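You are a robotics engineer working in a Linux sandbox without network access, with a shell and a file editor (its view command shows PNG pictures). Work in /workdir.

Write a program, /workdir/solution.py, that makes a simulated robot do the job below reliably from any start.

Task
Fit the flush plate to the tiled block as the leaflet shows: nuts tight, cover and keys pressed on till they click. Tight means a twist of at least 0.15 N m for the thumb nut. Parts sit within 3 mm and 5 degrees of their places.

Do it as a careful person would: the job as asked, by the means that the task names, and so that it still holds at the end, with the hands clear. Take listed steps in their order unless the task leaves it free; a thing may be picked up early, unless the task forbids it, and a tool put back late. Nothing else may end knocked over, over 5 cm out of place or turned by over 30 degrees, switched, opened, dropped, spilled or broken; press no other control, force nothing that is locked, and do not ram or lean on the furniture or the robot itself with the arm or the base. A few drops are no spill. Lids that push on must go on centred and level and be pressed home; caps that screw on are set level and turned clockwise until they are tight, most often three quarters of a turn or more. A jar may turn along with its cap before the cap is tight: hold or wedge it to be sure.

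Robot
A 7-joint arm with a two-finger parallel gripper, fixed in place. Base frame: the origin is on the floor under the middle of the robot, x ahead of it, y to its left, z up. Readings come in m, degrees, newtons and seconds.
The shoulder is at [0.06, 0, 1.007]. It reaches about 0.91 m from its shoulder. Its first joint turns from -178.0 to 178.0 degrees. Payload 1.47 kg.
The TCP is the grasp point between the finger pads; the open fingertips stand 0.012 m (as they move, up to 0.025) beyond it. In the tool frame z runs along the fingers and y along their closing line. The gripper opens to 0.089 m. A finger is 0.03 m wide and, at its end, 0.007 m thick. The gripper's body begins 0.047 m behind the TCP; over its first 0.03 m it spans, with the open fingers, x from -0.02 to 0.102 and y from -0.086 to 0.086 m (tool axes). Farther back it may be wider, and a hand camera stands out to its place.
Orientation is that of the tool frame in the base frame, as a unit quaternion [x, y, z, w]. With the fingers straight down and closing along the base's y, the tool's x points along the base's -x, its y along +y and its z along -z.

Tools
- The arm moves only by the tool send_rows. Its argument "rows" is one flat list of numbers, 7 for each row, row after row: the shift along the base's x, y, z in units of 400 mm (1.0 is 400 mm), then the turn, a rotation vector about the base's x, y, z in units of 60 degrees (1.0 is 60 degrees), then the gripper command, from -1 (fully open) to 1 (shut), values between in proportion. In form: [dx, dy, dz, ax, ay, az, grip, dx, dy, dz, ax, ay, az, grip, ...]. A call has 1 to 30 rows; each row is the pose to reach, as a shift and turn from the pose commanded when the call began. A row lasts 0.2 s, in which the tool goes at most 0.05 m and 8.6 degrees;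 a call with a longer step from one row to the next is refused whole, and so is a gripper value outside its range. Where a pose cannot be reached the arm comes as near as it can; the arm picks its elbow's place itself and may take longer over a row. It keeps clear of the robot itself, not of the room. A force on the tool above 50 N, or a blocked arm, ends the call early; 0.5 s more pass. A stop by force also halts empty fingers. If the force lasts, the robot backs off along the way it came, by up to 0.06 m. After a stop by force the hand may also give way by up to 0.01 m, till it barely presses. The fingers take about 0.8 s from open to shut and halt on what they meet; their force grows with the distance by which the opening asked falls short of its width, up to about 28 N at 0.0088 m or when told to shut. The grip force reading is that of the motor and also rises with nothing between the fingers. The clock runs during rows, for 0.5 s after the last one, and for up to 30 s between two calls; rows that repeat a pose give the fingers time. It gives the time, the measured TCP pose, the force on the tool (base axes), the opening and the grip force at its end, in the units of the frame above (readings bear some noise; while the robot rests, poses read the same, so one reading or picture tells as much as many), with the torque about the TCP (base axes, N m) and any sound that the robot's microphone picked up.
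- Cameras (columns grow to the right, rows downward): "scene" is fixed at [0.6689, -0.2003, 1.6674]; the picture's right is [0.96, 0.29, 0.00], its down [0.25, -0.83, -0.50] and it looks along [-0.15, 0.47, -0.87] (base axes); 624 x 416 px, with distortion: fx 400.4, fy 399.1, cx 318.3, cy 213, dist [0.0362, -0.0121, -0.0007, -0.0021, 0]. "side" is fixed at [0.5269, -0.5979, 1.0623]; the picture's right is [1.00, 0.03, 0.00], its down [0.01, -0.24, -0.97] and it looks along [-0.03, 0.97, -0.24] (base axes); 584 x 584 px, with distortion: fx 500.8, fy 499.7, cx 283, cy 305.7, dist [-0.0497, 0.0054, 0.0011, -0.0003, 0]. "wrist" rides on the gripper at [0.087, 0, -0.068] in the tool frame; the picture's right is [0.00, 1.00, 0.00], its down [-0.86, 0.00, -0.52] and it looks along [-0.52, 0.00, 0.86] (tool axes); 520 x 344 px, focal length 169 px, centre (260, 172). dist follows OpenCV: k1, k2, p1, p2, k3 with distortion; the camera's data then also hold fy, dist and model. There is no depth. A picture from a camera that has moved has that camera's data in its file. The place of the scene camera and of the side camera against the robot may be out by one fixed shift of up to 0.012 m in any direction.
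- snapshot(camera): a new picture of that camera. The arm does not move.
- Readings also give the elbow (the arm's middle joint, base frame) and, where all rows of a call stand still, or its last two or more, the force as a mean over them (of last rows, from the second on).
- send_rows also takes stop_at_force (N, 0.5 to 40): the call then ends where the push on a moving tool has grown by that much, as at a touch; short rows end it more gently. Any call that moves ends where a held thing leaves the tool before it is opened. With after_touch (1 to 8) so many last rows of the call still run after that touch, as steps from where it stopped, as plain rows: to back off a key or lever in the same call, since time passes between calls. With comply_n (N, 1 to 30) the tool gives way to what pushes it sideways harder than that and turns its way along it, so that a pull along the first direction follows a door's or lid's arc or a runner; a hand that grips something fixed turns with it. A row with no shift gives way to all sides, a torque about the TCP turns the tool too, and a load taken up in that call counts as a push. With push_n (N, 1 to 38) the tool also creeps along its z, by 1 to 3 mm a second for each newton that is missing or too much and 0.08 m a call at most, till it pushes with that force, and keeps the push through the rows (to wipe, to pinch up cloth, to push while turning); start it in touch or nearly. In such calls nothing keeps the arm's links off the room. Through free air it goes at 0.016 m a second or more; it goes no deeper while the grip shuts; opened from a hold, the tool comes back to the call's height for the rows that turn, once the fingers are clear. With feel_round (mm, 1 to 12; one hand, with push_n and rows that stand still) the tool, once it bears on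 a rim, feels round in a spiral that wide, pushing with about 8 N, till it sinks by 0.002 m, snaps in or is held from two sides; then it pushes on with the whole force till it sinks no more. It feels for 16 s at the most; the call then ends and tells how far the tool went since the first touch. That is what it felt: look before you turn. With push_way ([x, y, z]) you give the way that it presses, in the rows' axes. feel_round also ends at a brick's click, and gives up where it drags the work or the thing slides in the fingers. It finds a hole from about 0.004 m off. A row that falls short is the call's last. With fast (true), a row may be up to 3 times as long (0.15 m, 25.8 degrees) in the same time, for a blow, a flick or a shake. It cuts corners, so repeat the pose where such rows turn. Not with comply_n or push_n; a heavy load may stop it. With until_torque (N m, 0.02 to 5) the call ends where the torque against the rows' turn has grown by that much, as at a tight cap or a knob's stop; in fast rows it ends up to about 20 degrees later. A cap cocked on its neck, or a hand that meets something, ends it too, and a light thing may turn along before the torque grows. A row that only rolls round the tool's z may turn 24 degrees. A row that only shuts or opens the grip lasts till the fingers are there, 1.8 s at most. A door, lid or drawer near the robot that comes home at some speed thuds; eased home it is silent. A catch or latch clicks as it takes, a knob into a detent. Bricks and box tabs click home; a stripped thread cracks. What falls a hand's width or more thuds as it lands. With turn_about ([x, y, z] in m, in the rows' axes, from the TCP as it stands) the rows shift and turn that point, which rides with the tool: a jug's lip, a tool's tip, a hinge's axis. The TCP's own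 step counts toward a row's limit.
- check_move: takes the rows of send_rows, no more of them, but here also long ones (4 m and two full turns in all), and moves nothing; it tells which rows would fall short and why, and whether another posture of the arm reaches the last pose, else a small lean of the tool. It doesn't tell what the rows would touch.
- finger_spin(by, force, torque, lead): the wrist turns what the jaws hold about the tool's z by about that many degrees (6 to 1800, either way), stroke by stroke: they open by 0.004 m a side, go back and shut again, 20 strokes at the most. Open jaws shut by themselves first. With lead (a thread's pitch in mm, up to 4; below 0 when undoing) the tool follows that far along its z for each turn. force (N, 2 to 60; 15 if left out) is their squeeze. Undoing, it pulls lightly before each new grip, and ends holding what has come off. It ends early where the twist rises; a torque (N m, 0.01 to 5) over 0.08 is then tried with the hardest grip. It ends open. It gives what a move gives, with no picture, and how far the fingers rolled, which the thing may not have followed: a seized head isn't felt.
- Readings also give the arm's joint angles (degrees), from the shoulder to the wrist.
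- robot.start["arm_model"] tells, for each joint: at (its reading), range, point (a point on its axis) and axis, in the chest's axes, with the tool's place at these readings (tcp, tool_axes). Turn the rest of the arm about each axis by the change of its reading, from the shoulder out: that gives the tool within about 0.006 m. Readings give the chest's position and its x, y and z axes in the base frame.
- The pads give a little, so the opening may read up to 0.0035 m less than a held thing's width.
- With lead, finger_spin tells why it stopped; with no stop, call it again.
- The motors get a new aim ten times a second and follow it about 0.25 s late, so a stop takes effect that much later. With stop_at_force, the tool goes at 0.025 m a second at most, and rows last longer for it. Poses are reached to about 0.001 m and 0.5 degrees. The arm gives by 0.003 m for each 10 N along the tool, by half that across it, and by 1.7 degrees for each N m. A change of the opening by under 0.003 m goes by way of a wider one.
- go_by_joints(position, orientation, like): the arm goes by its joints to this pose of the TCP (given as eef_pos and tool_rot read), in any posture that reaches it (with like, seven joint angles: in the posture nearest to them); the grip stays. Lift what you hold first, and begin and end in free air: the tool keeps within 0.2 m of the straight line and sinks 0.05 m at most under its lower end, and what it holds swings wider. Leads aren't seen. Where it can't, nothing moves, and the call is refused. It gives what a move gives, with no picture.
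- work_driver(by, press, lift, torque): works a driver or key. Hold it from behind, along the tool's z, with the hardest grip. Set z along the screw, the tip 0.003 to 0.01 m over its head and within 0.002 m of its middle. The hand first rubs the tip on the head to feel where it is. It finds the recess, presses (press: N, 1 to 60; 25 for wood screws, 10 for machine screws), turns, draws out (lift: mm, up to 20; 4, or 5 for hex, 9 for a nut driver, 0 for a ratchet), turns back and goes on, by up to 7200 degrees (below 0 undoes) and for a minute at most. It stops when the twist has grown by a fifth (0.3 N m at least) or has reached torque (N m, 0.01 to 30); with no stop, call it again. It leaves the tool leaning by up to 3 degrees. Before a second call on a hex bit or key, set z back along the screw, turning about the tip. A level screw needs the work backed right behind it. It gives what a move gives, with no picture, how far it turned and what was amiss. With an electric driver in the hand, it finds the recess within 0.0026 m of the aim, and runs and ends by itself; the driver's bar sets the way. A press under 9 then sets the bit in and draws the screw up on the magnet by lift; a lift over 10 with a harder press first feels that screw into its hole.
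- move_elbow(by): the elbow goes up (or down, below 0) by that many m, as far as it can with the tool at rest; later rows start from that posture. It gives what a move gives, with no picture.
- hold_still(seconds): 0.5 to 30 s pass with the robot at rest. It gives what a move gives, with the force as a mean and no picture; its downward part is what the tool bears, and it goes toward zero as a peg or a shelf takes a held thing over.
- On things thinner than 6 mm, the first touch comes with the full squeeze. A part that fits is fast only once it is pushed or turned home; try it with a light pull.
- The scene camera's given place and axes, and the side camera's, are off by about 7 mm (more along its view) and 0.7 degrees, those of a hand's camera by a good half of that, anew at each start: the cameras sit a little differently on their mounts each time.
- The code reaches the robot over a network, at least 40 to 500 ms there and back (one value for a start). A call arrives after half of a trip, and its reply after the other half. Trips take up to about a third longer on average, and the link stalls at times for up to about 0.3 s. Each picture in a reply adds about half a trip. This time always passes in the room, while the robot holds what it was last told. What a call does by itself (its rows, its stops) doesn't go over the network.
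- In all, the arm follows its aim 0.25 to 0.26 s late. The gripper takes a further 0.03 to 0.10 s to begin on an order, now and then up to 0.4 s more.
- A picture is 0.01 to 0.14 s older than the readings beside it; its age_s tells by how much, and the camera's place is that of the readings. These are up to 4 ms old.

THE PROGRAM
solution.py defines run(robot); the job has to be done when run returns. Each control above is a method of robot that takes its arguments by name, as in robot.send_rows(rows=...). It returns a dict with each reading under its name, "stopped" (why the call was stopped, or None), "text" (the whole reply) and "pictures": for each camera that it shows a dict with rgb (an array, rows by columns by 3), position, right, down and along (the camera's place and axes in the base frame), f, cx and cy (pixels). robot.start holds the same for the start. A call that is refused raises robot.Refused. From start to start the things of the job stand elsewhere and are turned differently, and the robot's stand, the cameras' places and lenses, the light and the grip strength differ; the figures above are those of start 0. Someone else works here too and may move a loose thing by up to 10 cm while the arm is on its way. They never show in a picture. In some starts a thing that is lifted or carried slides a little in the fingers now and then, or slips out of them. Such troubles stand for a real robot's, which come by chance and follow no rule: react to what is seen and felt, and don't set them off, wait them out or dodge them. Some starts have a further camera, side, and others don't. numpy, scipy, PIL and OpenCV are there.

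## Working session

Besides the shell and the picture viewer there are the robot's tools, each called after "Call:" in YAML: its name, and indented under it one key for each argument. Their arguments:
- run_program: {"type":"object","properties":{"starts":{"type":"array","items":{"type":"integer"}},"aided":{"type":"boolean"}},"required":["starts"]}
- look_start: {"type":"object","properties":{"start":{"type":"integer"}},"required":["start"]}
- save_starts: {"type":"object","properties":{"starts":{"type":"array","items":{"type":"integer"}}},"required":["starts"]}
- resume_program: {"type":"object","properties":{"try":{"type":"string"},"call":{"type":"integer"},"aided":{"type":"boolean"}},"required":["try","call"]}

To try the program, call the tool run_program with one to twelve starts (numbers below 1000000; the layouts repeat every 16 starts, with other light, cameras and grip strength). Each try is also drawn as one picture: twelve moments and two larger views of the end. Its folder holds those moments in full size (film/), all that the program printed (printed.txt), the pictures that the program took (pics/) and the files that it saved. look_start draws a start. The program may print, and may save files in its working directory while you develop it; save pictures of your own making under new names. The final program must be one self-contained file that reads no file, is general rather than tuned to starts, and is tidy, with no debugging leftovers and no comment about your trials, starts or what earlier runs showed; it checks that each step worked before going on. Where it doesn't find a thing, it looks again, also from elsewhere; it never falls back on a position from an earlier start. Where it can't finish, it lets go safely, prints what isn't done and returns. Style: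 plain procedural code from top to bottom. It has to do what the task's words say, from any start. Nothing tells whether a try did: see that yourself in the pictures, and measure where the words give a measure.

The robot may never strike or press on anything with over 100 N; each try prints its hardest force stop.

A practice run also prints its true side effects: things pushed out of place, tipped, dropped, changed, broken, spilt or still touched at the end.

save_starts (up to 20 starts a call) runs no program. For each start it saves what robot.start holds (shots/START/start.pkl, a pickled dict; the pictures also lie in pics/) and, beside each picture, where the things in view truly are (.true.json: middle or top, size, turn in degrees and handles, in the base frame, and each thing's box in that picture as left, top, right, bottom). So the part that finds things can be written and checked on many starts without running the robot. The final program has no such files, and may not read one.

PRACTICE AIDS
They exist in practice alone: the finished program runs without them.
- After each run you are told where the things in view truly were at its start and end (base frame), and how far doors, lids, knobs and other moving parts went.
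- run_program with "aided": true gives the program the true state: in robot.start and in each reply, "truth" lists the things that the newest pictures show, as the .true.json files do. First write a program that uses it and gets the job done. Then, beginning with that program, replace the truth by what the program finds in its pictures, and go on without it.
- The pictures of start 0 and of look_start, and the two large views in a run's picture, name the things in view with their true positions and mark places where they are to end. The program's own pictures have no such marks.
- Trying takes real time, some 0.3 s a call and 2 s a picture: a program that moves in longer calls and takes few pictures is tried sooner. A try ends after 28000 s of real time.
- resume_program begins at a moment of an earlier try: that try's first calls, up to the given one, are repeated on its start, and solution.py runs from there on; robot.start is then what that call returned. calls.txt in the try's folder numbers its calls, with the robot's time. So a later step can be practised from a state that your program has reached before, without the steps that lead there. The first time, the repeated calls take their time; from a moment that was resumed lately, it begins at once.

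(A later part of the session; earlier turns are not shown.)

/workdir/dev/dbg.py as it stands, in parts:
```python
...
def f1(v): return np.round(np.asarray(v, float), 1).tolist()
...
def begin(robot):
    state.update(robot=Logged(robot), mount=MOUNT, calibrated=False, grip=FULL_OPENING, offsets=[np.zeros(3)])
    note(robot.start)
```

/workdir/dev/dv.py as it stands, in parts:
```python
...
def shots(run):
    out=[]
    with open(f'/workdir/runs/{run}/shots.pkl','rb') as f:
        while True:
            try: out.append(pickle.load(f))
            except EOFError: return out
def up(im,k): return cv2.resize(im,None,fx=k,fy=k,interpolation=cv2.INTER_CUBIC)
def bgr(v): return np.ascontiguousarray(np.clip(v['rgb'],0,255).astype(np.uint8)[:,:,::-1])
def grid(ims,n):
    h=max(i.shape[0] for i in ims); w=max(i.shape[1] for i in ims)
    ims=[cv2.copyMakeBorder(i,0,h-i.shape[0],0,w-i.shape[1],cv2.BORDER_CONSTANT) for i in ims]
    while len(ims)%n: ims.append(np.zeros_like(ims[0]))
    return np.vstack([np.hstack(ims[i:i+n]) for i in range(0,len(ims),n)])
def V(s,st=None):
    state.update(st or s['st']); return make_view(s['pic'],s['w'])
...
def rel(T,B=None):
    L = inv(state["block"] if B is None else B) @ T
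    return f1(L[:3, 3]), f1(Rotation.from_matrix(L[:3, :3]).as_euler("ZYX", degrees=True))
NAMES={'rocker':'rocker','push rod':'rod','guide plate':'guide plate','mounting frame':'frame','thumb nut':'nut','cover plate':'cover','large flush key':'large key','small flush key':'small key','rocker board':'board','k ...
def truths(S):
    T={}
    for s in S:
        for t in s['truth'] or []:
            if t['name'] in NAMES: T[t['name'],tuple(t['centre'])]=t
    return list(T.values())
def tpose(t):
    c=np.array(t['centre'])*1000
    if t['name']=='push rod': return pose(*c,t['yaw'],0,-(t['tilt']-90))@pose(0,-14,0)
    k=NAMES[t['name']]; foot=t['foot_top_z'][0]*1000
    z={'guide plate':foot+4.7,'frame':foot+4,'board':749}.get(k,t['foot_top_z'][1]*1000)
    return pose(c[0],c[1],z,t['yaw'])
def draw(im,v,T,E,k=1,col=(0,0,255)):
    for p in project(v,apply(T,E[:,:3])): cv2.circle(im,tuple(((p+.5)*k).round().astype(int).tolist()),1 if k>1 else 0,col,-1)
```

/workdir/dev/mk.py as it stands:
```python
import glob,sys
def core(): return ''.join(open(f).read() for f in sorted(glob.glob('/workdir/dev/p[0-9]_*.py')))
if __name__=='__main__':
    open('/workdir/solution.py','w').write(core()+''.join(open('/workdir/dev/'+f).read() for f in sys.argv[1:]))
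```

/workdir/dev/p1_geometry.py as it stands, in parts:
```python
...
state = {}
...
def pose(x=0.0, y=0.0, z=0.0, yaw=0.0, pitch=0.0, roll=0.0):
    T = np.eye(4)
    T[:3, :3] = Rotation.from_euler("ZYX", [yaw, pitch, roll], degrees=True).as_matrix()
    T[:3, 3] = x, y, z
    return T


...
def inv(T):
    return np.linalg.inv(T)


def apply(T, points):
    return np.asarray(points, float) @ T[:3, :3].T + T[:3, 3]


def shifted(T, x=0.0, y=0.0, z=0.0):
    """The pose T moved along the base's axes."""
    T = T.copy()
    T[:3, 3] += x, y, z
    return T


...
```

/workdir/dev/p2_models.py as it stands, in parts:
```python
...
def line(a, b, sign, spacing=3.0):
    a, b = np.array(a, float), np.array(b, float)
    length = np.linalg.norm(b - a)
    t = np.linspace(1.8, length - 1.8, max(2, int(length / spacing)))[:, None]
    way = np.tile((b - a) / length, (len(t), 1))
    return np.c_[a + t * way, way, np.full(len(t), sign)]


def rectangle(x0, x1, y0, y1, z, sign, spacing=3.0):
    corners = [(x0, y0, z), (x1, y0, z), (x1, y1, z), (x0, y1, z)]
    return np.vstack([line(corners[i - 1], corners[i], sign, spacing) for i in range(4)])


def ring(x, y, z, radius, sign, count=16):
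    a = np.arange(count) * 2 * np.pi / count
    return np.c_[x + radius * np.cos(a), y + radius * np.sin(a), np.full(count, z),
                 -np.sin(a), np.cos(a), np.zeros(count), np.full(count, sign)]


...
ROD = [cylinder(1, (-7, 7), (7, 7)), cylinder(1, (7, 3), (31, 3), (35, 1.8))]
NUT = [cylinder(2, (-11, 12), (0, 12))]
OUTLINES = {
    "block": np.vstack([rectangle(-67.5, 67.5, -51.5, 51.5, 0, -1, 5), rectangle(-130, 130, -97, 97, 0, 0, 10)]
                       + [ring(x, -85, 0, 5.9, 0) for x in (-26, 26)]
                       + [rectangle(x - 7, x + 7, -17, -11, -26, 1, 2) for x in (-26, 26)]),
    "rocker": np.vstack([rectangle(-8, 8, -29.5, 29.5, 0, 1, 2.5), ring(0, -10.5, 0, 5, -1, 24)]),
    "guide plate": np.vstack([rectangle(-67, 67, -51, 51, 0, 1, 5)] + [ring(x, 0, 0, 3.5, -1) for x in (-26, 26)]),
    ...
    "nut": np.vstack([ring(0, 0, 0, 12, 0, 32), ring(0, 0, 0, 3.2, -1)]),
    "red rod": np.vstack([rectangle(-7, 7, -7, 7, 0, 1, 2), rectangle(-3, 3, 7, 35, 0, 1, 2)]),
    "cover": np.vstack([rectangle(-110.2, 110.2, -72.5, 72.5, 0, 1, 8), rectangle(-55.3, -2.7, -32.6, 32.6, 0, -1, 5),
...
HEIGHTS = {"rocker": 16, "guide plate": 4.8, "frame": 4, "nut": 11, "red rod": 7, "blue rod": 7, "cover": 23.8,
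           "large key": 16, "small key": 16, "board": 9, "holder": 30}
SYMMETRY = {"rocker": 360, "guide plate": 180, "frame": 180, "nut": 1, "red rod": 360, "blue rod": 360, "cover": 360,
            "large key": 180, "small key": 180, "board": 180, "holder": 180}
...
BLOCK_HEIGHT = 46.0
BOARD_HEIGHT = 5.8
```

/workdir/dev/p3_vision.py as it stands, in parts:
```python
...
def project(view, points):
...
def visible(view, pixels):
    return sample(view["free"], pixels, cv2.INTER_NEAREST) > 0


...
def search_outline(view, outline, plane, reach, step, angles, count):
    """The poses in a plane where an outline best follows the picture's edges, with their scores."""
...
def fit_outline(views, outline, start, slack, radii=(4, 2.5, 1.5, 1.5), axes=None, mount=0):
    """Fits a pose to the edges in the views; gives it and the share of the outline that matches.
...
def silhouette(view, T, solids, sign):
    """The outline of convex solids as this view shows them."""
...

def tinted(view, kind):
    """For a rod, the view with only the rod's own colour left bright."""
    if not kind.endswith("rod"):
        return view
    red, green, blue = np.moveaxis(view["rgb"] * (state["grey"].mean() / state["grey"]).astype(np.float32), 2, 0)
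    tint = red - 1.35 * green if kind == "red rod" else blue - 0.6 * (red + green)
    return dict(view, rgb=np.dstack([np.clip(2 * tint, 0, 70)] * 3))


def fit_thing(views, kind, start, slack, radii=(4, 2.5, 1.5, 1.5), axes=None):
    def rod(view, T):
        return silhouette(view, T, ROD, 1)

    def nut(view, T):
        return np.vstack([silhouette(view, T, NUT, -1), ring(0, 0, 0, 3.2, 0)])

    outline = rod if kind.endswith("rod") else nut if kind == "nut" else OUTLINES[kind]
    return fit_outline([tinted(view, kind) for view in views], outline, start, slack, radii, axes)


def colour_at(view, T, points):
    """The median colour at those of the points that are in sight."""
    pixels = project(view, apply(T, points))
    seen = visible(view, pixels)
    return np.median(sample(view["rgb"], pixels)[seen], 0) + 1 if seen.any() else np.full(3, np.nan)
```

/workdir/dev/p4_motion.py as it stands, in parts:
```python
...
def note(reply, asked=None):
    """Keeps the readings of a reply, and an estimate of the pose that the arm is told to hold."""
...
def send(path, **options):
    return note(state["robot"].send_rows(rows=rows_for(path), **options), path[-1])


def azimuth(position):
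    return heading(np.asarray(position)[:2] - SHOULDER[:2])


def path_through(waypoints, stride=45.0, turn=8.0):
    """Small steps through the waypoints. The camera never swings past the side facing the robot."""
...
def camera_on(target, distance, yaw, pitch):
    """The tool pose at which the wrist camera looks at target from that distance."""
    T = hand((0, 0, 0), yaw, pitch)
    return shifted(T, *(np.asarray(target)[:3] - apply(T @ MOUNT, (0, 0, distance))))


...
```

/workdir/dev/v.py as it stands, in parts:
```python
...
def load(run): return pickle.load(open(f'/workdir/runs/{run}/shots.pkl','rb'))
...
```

View /tmp/a.png

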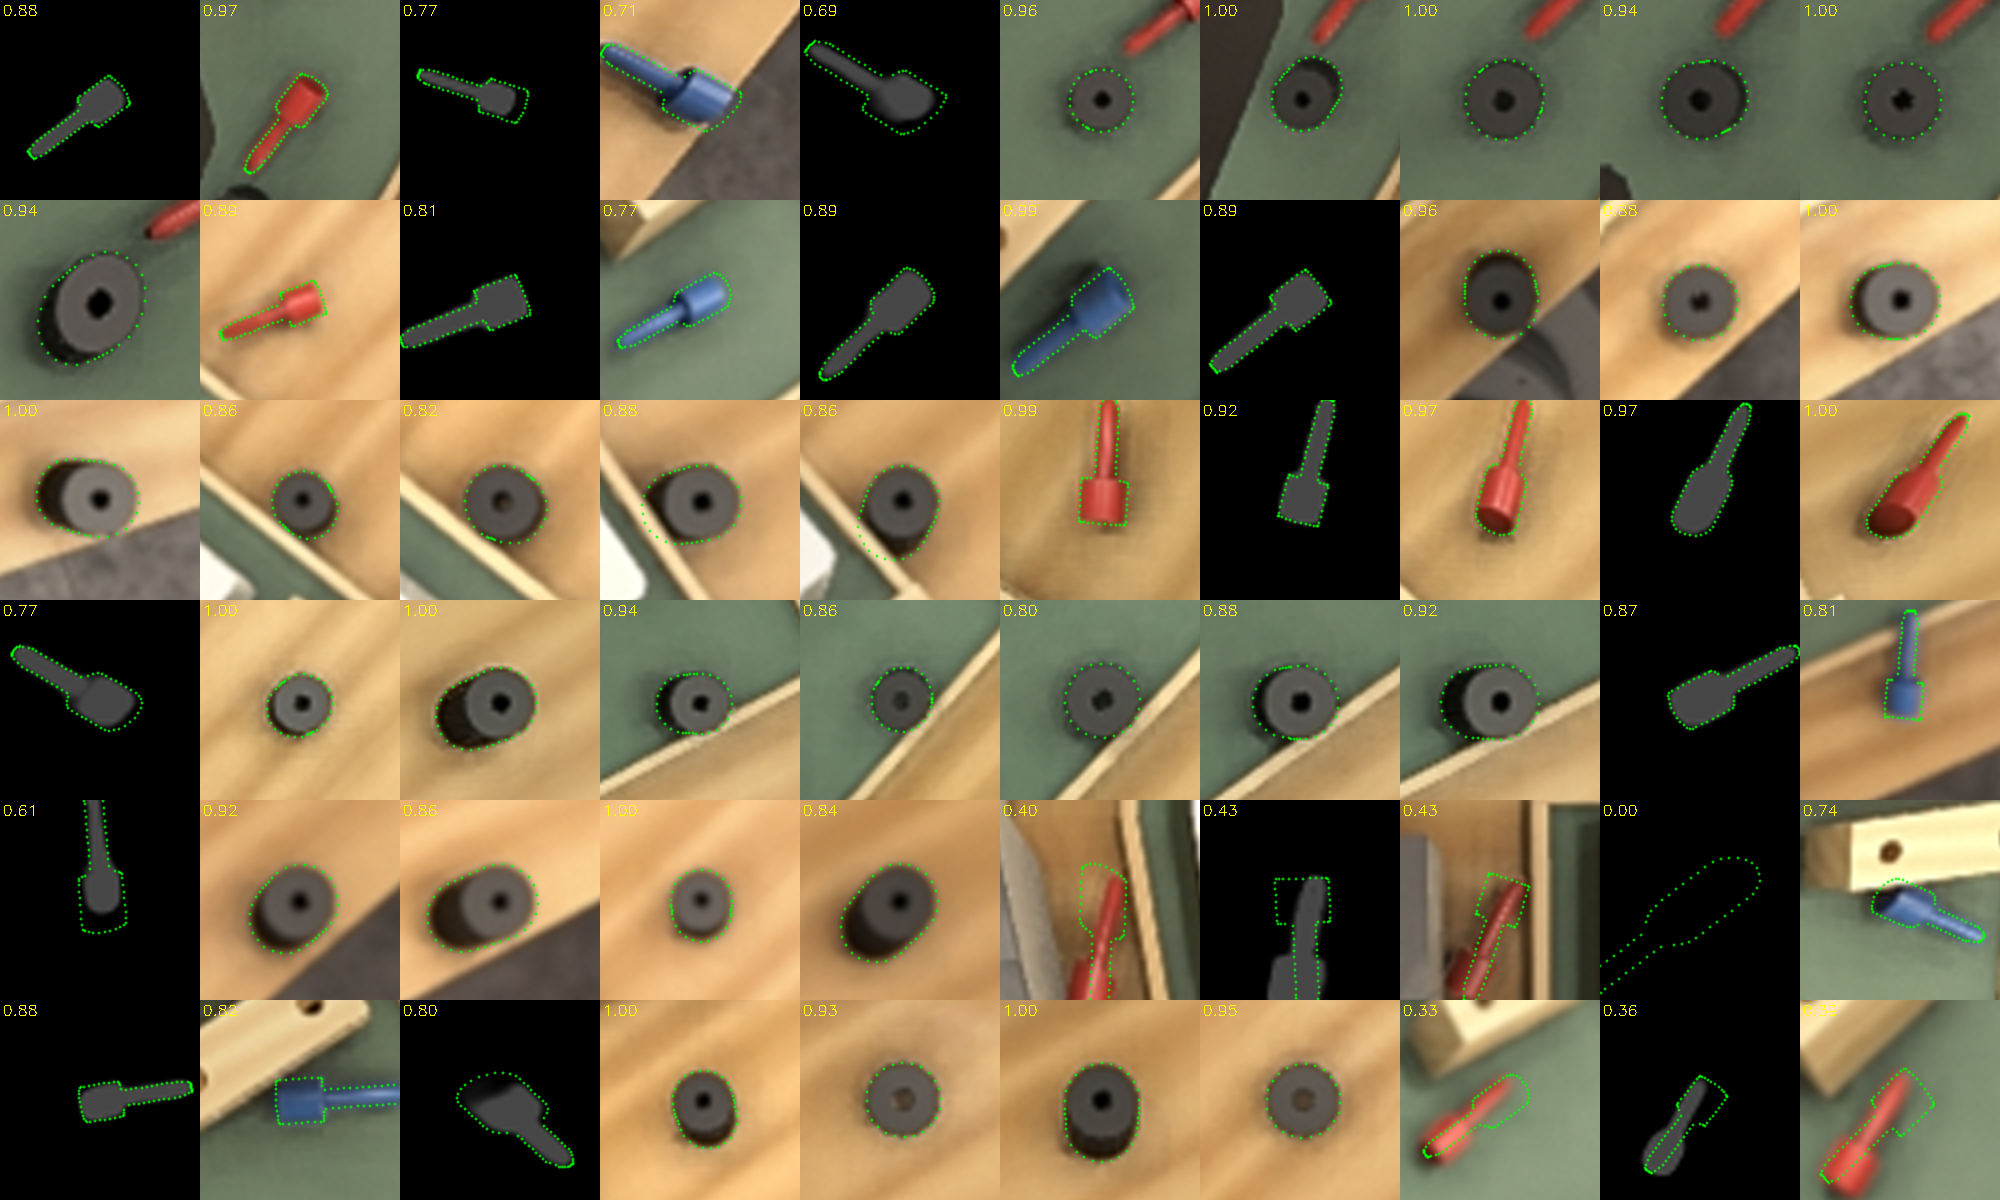

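```bash
cd /workdir/dev; python3 - <<'EOF'
s=open('p3_vision.py').read()
i=s.index('def tinted('); j=s.index('def colour_at(')
s=s[:i]+'''def tinted(view, kind):
    """For a rod, the view with only the rod's own colour left bright."""
    if not kind.endswith("rod"):
        return view
    rgb = view["rgb"] * (state["grey"].mean() / state["grey"]).astype(np.float32)
    red, green, blue = np.moveaxis(rgb / (rgb.sum(2, keepdims=True) + 20), 2, 0)
    tint = red - 1.35 * green if kind == "red rod" else 1.5 * (blue - 0.53 * (red + green))
    return dict(view, rgb=np.dstack([np.clip(600 * tint, 0, 70)] * 3))


def fit_thing(views, kind, start, slack, radii=(4, 2.5, 1.5, 1.5), axes=None):
    outline = OUTLINES[kind]
    if kind == "nut":
        outline = lambda view, T: np.vstack([silhouette(view, T, NUT, -1), ring(0, 0, 0, 3.2, 0)])
    if kind.endswith("rod"):
        start, _ = fit_outline([tinted(view, kind) for view in views], lambda view, T: silhouette(view, T, ROD, 1),
                               start, slack, radii[:-1], axes)
        outline, radii = lambda view, T: silhouette(view, T, ROD, 0), (1.5, 1.5)
    return fit_outline(views, outline, start, slack, radii, axes)


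'''+s[j:]
open('p3_vision.py','w').write(s)
EOF
cat > p6_parts.py <<'EOF'
def floor_at(position):
    """The height of what a thing at this place lies on."""
    supports = [(state["block"], (130, 97), BLOCK_HEIGHT)] + [(T, (133, 140), BOARD_HEIGHT) for T in state["boards"]]
    for T, half, height in supports:
        if (abs(apply(inv(T), position)[:2]) < half).all():
            return state["table"] + height
    return state["table"]


def looks_like(view, kind, T):
    """Whether the colours at this pose are those of that kind of thing."""
    def colour(points):
        return colour_at(view, T, points[:, :3]) / state["grey"]

    if kind.endswith("rod"):
        inside = np.vstack([ring(0, 0, 0, 2, 0, 6), line((0, 9, 0), (0, 30, 0), 0)])[:, :3]
        around = rectangle(-14, 14, -14, 42, 0, 0)[:, :3]
        view = tinted(view, kind)
        return colour_at(view, T, inside)[0] > 35 and colour_at(view, T, around)[0] < 15
    if kind == "nut":
        top, around = colour(ring(0, 0, 0, 7.5, 0)), colour(ring(0, 0, -5, 21, 0))
        return top.max() < 1.35 * top.min() and top.mean() < 1.6 and abs(around - top).max() > 0.12
    if kind == "rocker" or kind.endswith("key"):
        y = -10.5 if kind == "rocker" else 0
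        body, dot = colour(line((0, 14, 0), (0, 28, 0), 0)), colour(ring(0, y, 0, 2, 0))
        return body.max() < 1.35 * body.min() and body.mean() > 1.1 and dot.mean() < 0.9 * body.mean()
    if kind == "board":
        felt = colour(rectangle(-126, 126, -133, 133, -3, 0, 10))
        return felt[1] > 1.1 * felt[0]
    if kind == "holder":
        top = colour(rectangle(-12, 12, -6, 6, 0, 0))
        return top[0] > 1.12 * top[2]
    return True


def spot(view, kind, middle, reach, count=3):
    """Things of this kind that lie within reach of middle in the view, each with its quality."""
    size = np.linalg.norm(OUTLINES[kind][:, :2], axis=1).max()
    step = max(1.5, size / 45)
    plane = pose(*middle[:2], floor_at(middle) + HEIGHTS[kind])
    angles = np.arange(0, SYMMETRY[kind], min(10, 150 * step / size))
    found, eye = [], view["camera"][:3, 3]
    for score, T in search_outline(tinted(view, kind), OUTLINES[kind], plane, (reach + size,) * 2, step, angles, count):
        if score < 0.15:
            break
        floor = state["table"] if kind == "board" else floor_at(T[:3, 3])
        T[:3, 3] += (T[:3, 3] - eye) * (floor + HEIGHTS[kind] - T[2, 3]) / (T[2, 3] - eye[2])
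        fits = [fit_thing([view], kind, start, (4, 4, 0.5, 0, 0, 0 if kind == "nut" else 6), axes=pose(*T[:3, 3]))
                for start in ([T, T @ pose(yaw=180)] if kind == "cover" else [T])]
        T, quality = max(fits, key=lambda fit: fit[1])
        if quality > 0.3 and looks_like(view, kind, T):
            found.append((quality, T, score))
    return sorted(found, key=lambda one: -one[0])


EOF
cat > t6.py <<'EOF'
from dv import *
import collections
RUNS=['009_start%d'%i for i in (17,20,21,22,24,25,27,28,29,30,31)]
R=collections.defaultdict(list)
for r in RUNS:
    S=[s for s in shots(r) if s['tag']]; Vs=[V(s) for s in S]; TT=truths(S)
    state['boards']=[tpose(t) for t in TT if 'board' in t['name']]
    G=[(NAMES[t['name']],tpose(t),np.array(t['centre'])*1000) for t in TT]
    G+=[('holder',h,h[:3,3]) for h in [tpose(t)@pose(85,-45,27) for t in TT if t['name']=='key board']]
    for n,(s,v) in enumerate(zip(S,Vs)):
        if s['tag']!='survey': continue
        mid=v['camera'][:3,3].copy(); mid=apply(state['block'],(apply(inv(state['block']),mid)[0],-100,0))
        for k in HEIGHTS:
            F=spot(v,k,mid,280,5); kk=k.split()[-1] if k.endswith('rod') else k
            for q,T,sc in F:
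                c=apply(T,(0,14,0)) if kk=='rod' else T[:3,3]
                d=min([np.linalg.norm(c[:2]-g[2][:2]) for g in G if g[0]==kk]+[99])
                R[k].append((d<6,q,sc,r,n,rel(T)[0],round(d,1), visible(v,project(v,apply(T,OUTLINES[k][:,:3]))).mean()))
pickle.dump(dict(R),open('/tmp/R.pkl','wb'))
for k,a in R.items():
    t=np.array([x[1:3] for x in a if x[0]]); f=sorted([x for x in a if not x[0]],key=lambda x:-x[1])
    print(k,len(t),'q',np.percentile(t[:,0],[0,10,50]),'sc',np.percentile(t[:,1],[0,10,50]),'false',len(f))
    for x in f[:5]: print('    %.2f %.2f'%x[1:3],x[3][4:],*x[4:7],'vis %.2f'%x[7])
EOF
time python3 t6.py
```

```text
rocker 33 q [0.94 0.97 1.  ] sc [0.7  0.8  0.89] false 1
    0.48 0.58 start24 2 [379.0, -88.0, -24.2] 99 vis 1.00
guide plate 21 q [0.94 0.97 1.  ] sc [0.75 0.87 0.91] false 155
    0.65 0.45 start27 1 [1.2, -4.4, 4.5] 99 vis 1.00
    0.62 0.53 start27 1 [-4.3, -4.4, 4.4] 99 vis 1.00
    0.60 0.43 start17 0 [-354.5, -97.5, -35.5] 9.0 vis 1.00
    0.60 0.45 start21 0 [-238.4, 53.4, -35.2] 99 vis 1.00
    0.59 0.53 start21 1 [-4.4, -5.1, 4.5] 99 vis 1.00
frame 22 q [0.94 0.99 1.  ] sc [0.67 0.74 0.82] false 164
    0.67 0.49 start27 0 [-291.7, 60.9, -36.6] 11.3 vis 1.00
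    0.66 0.50 start21 1 [-291.3, 67.6, -36.2] 11.5 vis 1.00
    0.66 0.47 start21 0 [-291.2, 67.6, -36.5] 11.5 vis 1.00
    0.65 0.53 start25 1 [-314.5, 57.7, -35.9] 11.5 vis 1.00
    0.65 0.49 start28 1 [-284.2, 70.4, -35.9] 12.1 vis 1.00
nut 40 q [0.7  0.84 0.97] sc [0.54 0.67 0.82] false 26
    0.70 0.33 start17 0 [-346.5, -81.9, -29.2] 99 vis 1.00
    0.52 0.36 start21 0 [-354.2, -96.9, -29.2] 99 vis 1.00
    0.52 0.36 start29 0 [-350.4, -98.9, -29.2] 99 vis 1.00
    0.50 0.45 start24 0 [-98.4, -182.2, -35.0] 99 vis 1.00
    0.50 0.41 start30 0 [-357.3, -123.7, -29.2] 99 vis 1.00
cover 29 q [0.75 0.89 0.95] sc [0.44 0.53 0.74] false 132
    0.64 0.42 start30 3 [236.6, 40.4, -16.3] 58.4 vis 0.73
    0.63 0.60 start21 2 [235.9, 35.4, -16.2] 59.2 vis 1.00
    0.61 0.58 start27 2 [235.5, 40.2, -16.1] 59.6 vis 1.00
    0.59 0.53 start20 2 [237.3, 40.3, -16.6] 57.7 vis 0.91
    0.59 0.53 start17 2 [276.1, 39.7, -16.3] 18.5 vis 0.99
board 37 q [0.51 0.57 0.87] sc [0.48 0.53 0.66] false 21
    0.88 0.55 start20 0 [-298.4, -27.7, -37.7] 8.1 vis 0.91
    0.87 0.54 start27 0 [-294.0, -4.2, -37.7] 8.5 vis 0.94
    0.86 0.63 start24 0 [-319.3, -39.6, -37.5] 8.4 vis 0.98
    0.84 0.56 start21 0 [-293.4, 2.9, -37.6] 8.3 vis 0.89
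    0.74 0.53 start24 1 [-319.8, -39.7, -37.3] 8.3 vis 0.82
holder 22 q [0.96 0.98 0.99] sc [0.83 0.83 0.86] false 82
    0.72 0.50 start28 2 [147.4, -39.6, -15.9] 99 vis 1.00
    0.67 0.48 start29 2 [147.6, -84.7, -16.0] 99 vis 1.00
    0.64 0.50 start28 2 [147.4, -66.2, -16.0] 99 vis 1.00
    0.63 0.47 start24 3 [175.7, -41.1, -10.1] 99 vis 1.00
    0.63 0.51 start25 1 [158.2, 64.5, -16.1] 99 vis 1.00
large key 15 q [0.85 0.94 1.  ] sc [0.7  0.79 0.92] false 26
    0.69 0.41 start30 1 [76.5, -173.9, -29.9] 99 vis 1.00
    0.67 0.48 start21 1 [18.0, -151.0, -30.1] 99 vis 0.86
    0.62 0.49 start27 2 [103.6, -149.5, -29.7] 99 vis 0.92
    0.57 0.51 start17 3 [482.3, 57.2, -29.8] 99 vis 1.00
    0.57 0.60 start28 2 [300.0, -183.6, -30.0] 99 vis 1.00
small key 18 q [0.79 0.96 1.  ] sc [0.8  0.86 0.91] false 17
    0.53 0.50 start27 2 [536.3, -108.0, -30.1] 99 vis 1.00
    0.53 0.51 start27 3 [523.7, -111.3, -30.0] 99 vis 1.00
    0.51 0.53 start17 2 [87.3, -161.8, -29.8] 99 vis 1.00
    0.51 0.54 start21 2 [279.6, -100.6, -24.2] 99 vis 1.00
    0.51 0.52 start24 1 [-11.2, -162.9, -29.9] 99 vis 1.00
red rod 45 q [0.47 0.5  0.65] sc [0.26 0.36 0.49] false 35
    0.69 0.41 start27 3 [348.8, -174.7, -38.9] 12.5 vis 1.00
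    0.69 0.46 start20 3 [439.1, -85.3, -39.0] 12.5 vis 1.00
    0.61 0.40 start28 1 [-147.7, 82.7, -39.0] 99 vis 1.00
    0.59 0.46 start27 3 [332.6, -228.5, -39.0] 16.2 vis 1.00
    0.58 0.44 start28 2 [470.3, 33.1, -39.0] 14.3 vis 0.81
blue rod 35 q [0.39 0.47 0.6 ] sc [0.33 0.37 0.53] false 47
    0.86 0.57 start25 1 [253.7, -165.5, -39.0] 10.4 vis 1.00
    0.64 0.35 start21 3 [512.9, 118.0, -38.9] 99 vis 1.00
    0.63 0.47 start21 1 [159.3, -112.1, -33.2] 13.8 vis 1.00
    0.62 0.39 start28 3 [512.9, 119.7, -38.9] 99 vis 1.00
    0.60 0.31 start28 2 [434.0, -56.7, -39.0] 16.0 vis 1.00
real	4m20.946s
user	4m20.982s
sys	0m0.988s
```

```bash
cd /workdir/dev; python3 - <<'EOF'
s=open('p2_models.py').read()
s=s.replace('''def rectangle(x0, x1, y0, y1, z, sign, spacing=3.0):
    corners = [(x0, y0, z), (x1, y0, z), (x1, y1, z), (x0, y1, z)]
    return np.vstack([line(corners[i - 1], corners[i], sign, spacing) for i in range(4)])
''','''def polygon(corners, z, sign, spacing):
    return np.vstack([line((*corners[i - 1], z), (*corners[i], z), sign, spacing) for i in range(len(corners))])


def rectangle(x0, x1, y0, y1, z, sign, spacing=3.0):
    return polygon([(x0, y0), (x1, y0), (x1, y1), (x0, y1)], z, sign, spacing)
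''')
s=s.replace('np.vstack([rectangle(-7, 7, -7, 7, 0, 1, 2), rectangle(-3, 3, 7, 35, 0, 1, 2)])','polygon([(-7, -8), (7, -8), (7, 8), (3, 9), (3, 35), (-3, 35), (-3, 9), (-7, 8)], 0, 1, 2)')
open('p2_models.py','w').write(s)
EOF
cat > t7.py <<'EOF'
from dv import *
RUNS=['009_start%d'%i for i in (17,20,21,22,24,25,27,28,29,30,31)]
ims=[]
for r in RUNS:
    S=[s for s in shots(r) if s['tag']]; Vs=[V(s) for s in S]; TT=truths(S)
    state['boards']=[tpose(t) for t in TT if 'board' in t['name']]
    for t in TT:
        if t['name']!='push rod': continue
        c=np.array(t['centre'])*1000
        for v in sorted(Vs,key=lambda v:np.linalg.norm(v['camera'][:2,3]-c[:2]))[:3:2]:
            F=sorted([(f,k) for k in('red rod','blue rod') for f in spot(v,k,c,15,2)],key=lambda x:-x[0][0])
            p=project(v,c); k=F[0][1] if F else 'red rod'
            for w in (v,tinted(v,k)):
                im=up(bgr(w),4)
                if F: q,T,sc=F[0][0]; draw(im,v,T,silhouette(v,T,ROD,1),4,(0,255,0))
                im=cv2.getRectSubPix(im,(160,160),(float(p[0]*4),float(p[1]*4)))
                if F: cv2.putText(im,'%.2f %.2f %.1f'%(q,sc,np.linalg.norm(apply(T,(0,14,0))[:2]-c[:2])),(2,15),0,.5,(0,255,255))
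                ims.append(im)
cv2.imwrite('/tmp/a.png',grid(ims,12))
EOF
time python3 t7.py
```

```text
real	0m9.888s
user	0m10.092s
sys	0m0.148s
```

View /tmp/a.png

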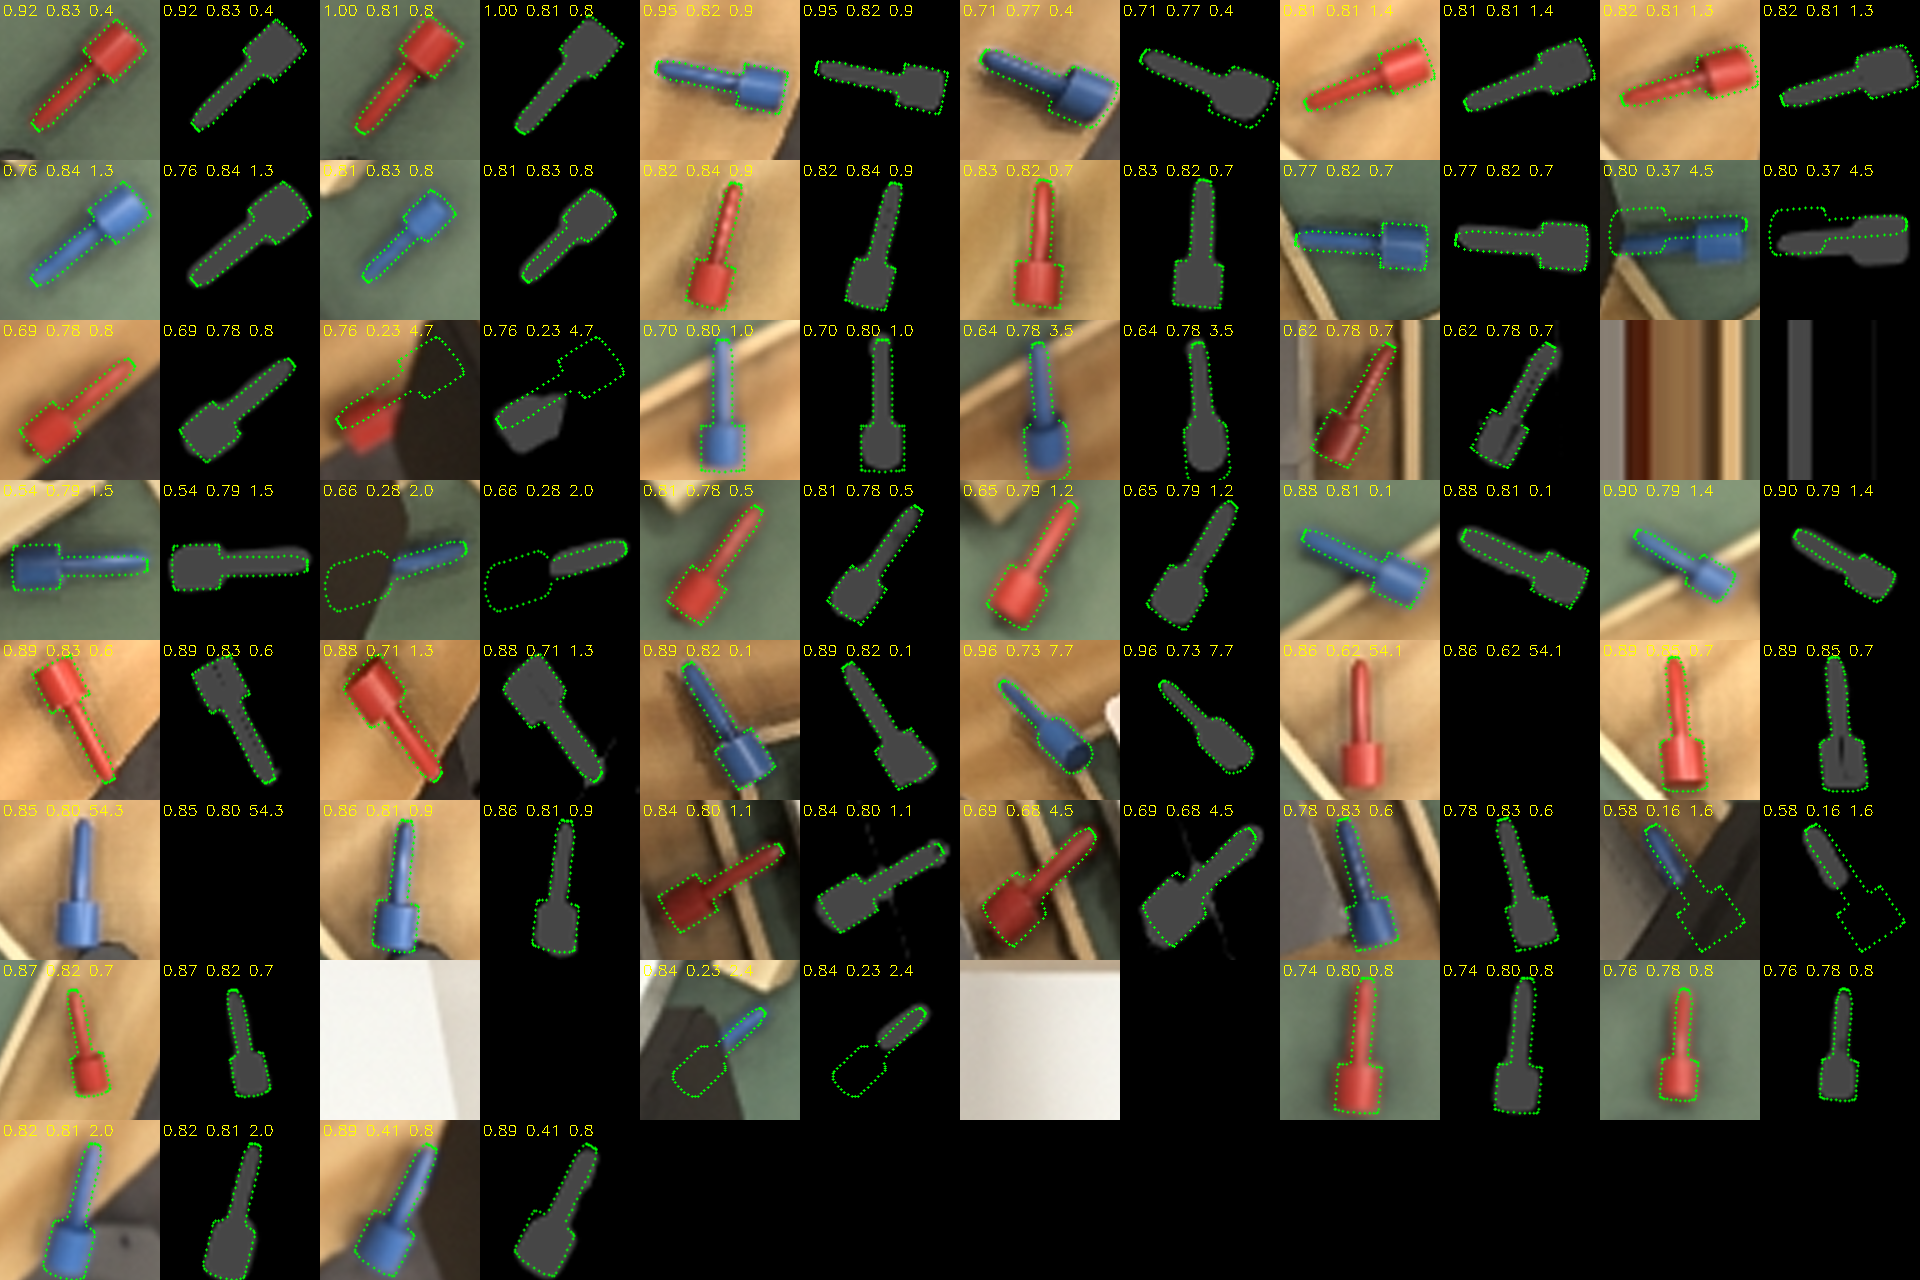

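```bash
cd /workdir/dev; cat > x3.py <<'EOF'
def run(robot):
    begin(robot)
    def p(t):
        r=state["reply"]; print(t, r["time_s"], r["eef_pos"], r["joint angles"], r["elbow"])
    p("start")
    note(robot.send_rows(rows=[0,0,0,0,0,0,-1])); p("hold")
    note(robot.send_rows(rows=[0,0,0,0,0,0,-1])); p("hold")
    note(robot.move_elbow(by=0.2)); p("elbow")
    for k in range(4):
        T=shifted(state["aim"], *(np.array([-99,99,0])*(-1)**k)); send(path_through([T], 45 if k<2 else 25)+[T]); p(f1(state["tool"][:3,3]-T[:3,3]))
        note(robot.send_rows(rows=[0,0,0,0,0,0,-1])); p(f1(state["tool"][:3,3]-T[:3,3]))
    note(robot.move_elbow(by=0.2)); p("elbow")
EOF
python3 mk.py dbg.py x3.py; python3 - <<'EOF'
import json,glob,numpy as np
for n in range(16):
    T={}
    for f in glob.glob(f'/workdir/shots/{n}/**/*.true.json',recursive=True):
        d=json.load(open(f)); d=d if isinstance(d,list) else d.get('things',d)
        for t in d: T[t['name']]=t
    b=T.get('tiled block'); l=T.get('flush plate leaflet')
    if b and l:
        a=np.radians(b['yaw']); R=np.array([[np.cos(a),np.sin(a)],[-np.sin(a),np.cos(a)]])
        print(n,(R@(np.array(l['centre'][:2])-b['centre'][:2])*1000).round(),l['yaw']-b['yaw'],l['size'])
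EOF
```

```text
5 [  6. 303.] -7.0 [0.42, 0.193, 0.265]
14 [ 23. 300.] 7.0 [0.42, 0.193, 0.265]
```

Call:
resume_program:
  try: "010_start18"
  call: 6

```text
start 18: the program ran to its end; ended at 24 s after 12 calls; force stops 0; side effects: none; picture: runs/011_start18/film.png
truly, at the start (base frame, m): rocker middle [0.145, 0.494, 0.748], turned 10.0 degrees; push rod middle [0.593, 0.12, 0.753], turned 169.0 degrees; rocker middle [0.272, 0.431, 0.748], turned 86.0 degrees; push rod middle [0.494, 0.122, 0.747], turned 115.0 degrees; guide plate middle [0.117, 0.645, 0.754], turned -45.0 degrees; mounting frame middle [0.259, 0.704, 0.753], turned -45.0 degrees; thumb nut middle [0.398, 0.234, 0.745], turned 176.0 degrees; thumb nut middle [0.57, 0.084, 0.745], turned -67.0 degrees; cover plate middle [0.693, 0.269, 0.758], turned -45.0 degrees; large flush key middle [0.528, 0.228, 0.754], turned -45.0 degrees; small flush key middle [0.582, 0.175, 0.754], turned -45.0 degrees; rocker board middle [0.215, 0.66, 0.744], turned -45.0 degrees
truly, at the end (base frame, m): rocker middle [0.145, 0.494, 0.748], turned 10.0 degrees; push rod middle [0.593, 0.12, 0.753], turned 169.0 degrees; rocker middle [0.272, 0.431, 0.748], turned 86.0 degrees; push rod middle [0.494, 0.122, 0.747], turned 115.0 degrees; guide plate middle [0.117, 0.645, 0.754], turned -45.0 degrees; mounting frame middle [0.259, 0.704, 0.753], turned -45.0 degrees; thumb nut middle [0.398, 0.234, 0.745], turned 176.0 degrees; thumb nut middle [0.57, 0.084, 0.745], turned -67.0 degrees; cover plate middle [0.693, 0.269, 0.758], turned -45.0 degrees; large flush key middle [0.528, 0.228, 0.754], turned -45.0 degrees; small flush key middle [0.582, 0.175, 0.754], turned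 -45.0 degrees; tiled block middle [0.456, 0.449, 0.769], turned -45.0 degrees; key board middle [0.651, 0.226, 0.758], turned -45.0 degrees; flush plate leaflet middle [0.659, 0.676, 0.873], turned -55.0 degrees; rocker board middle [0.215, 0.66, 0.744], turned -45.0 degrees
start 9.9 [0.4792, 0.3582, 0.848] [17.5, 15.0, 22.2, 135.9, 0.8, -0.3, -11.8] [0.1705, 0.058, 1.2789]
hold 10.7 [0.4791, 0.3582, 0.848] [17.7, 14.9, 22.0, 136.0, 0.8, -0.3, -11.6] [0.1705, 0.058, 1.2789]
hold 11.5 [0.4791, 0.3582, 0.8479] [17.7, 15.0, 22.0, 136.0, 0.8, -0.3, -11.6] [0.1705, 0.058, 1.2789]
elbow 12.4 [0.4791, 0.3582, 0.8479] [17.7, 15.0, 22.0, 136.0, 0.8, -0.3, -11.6] [0.1705, 0.058, 1.2789]
[-1.4, 2.7, 0.9] 14.0 [0.3787, 0.4599, 0.8488] [68.5, 15.3, -14.2, 133.9, -12.3, 0.5, 19.6] [0.1179, 0.1123, 1.2759]
[-2.3, 2.4, 0.7] 14.8 [0.3778, 0.4596, 0.8486] [68.5, 15.2, -14.3, 134.1, -12.3, 0.4, 19.7] [0.1179, 0.1123, 1.2759]
[1.7, -0.2, 2.1] 16.4 [0.4785, 0.3604, 0.8507] [18.1, 14.7, 21.9, 135.7, 0.7, 0.2, -11.3] [0.1678, 0.056, 1.2801]
[1.8, -0.3, 2.0] 17.2 [0.4786, 0.3603, 0.8506] [18.1, 14.7, 21.8, 135.7, 0.6, 0.2, -11.2] [0.1678, 0.056, 1.2801]
[-2.0, -1.7, -0.3] 19.2 [0.3776, 0.4576, 0.8503] [68.0, 14.7, -14.0, 134.4, -13.4, 0.6, 20.4] [0.119, 0.1135, 1.2769]
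[-2.2, -1.6, -0.3] 20.1 [0.3774, 0.4577, 0.8503] [68.0, 14.7, -13.9, 134.4, -13.4, 0.6, 20.4] [0.119, 0.1135, 1.2769]
[-0.6, 2.8, -1.3] 22.1 [0.4758, 0.3615, 0.849] [18.8, 14.7, 21.4, 136.0, 0.2, -0.2, -10.5] [0.1682, 0.0565, 1.279]
[-0.7, 2.9, -1.2] 22.9 [0.4757, 0.3616, 0.8491] [18.9, 14.7, 21.2, 136.0, 0.1, -0.2, -10.4] [0.1682, 0.0565, 1.279]
elbow 23.8 [0.4757, 0.3616, 0.849] [18.9, 14.7, 21.2, 136.0, 0.1, -0.2, -10.4] [0.1682, 0.0565, 1.279]
```

```bash
cd /workdir/dev; cat > t8.py <<'EOF'
from dv import *
for r in ['009_start%d'%i for i in (17,20,21,22,24,25,27,28,29,30,31)]:
    S=shots(r); out=[]
    B=S[-1]['st']['block']; k=0
    for i,s in enumerate(S):
        if s['tag']!='survey': continue
        tg=apply(B,((-300,-60,190,420)[k],-130,-46)); k+=1
        T=camera_on(tg,280,azimuth(tg),31); e=s['st']['tool'][:3,3]-T[:3,3]
        if np.linalg.norm(e)<25: out.append('%d:%s'%(np.linalg.norm(T[:3,3]-S[i-1]['st']['tool'][:3,3]),f1(e)))
    print(r,*out)
EOF
python3 t8.py
```

```text
009_start17 185:[0.5, -0.1, 0.6]
009_start20 334:[-3.8, -2.3, 0.2] 228:[1.8, 1.8, -1.8] 222:[2.8, -0.0, 0.5]
009_start21 321:[-0.8, 1.1, -2.8] 197:[-0.7, 0.1, 1.5]
009_start22 325:[-2.8, -0.3, -0.6] 225:[1.6, 1.6, 2.0] 230:[1.2, -1.5, -2.6] 217:[-1.3, -1.1, 0.5]
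009_start24 309:[1.5, -0.2, -0.6] 209:[1.9, 0.3, -1.2]
009_start25 335:[1.7, -0.6, 1.0] 220:[-3.0, 1.9, 0.4] 235:[1.4, -0.9, -1.7] 219:[2.0, -2.2, -0.4]
009_start27 326:[0.9, 0.6, 0.4] 197:[1.7, 2.0, 1.5]
009_start28 327:[-1.2, -2.7, -2.0] 242:[-1.0, -0.9, 0.2] 219:[-0.9, 1.3, 3.9]
009_start29 329:[-1.0, 0.7, 2.2] 223:[1.2, -1.2, -0.8] 230:[0.0, -0.8, -2.8] 220:[0.0, 1.3, 0.6]
009_start30 212:[2.2, 0.3, -1.4] 226:[-2.8, 2.7, -1.4]
009_start31 324:[-0.5, -0.0, -0.1] 234:[-0.8, 0.0, -0.8] 221:[0.8, 0.4, 0.4]
```

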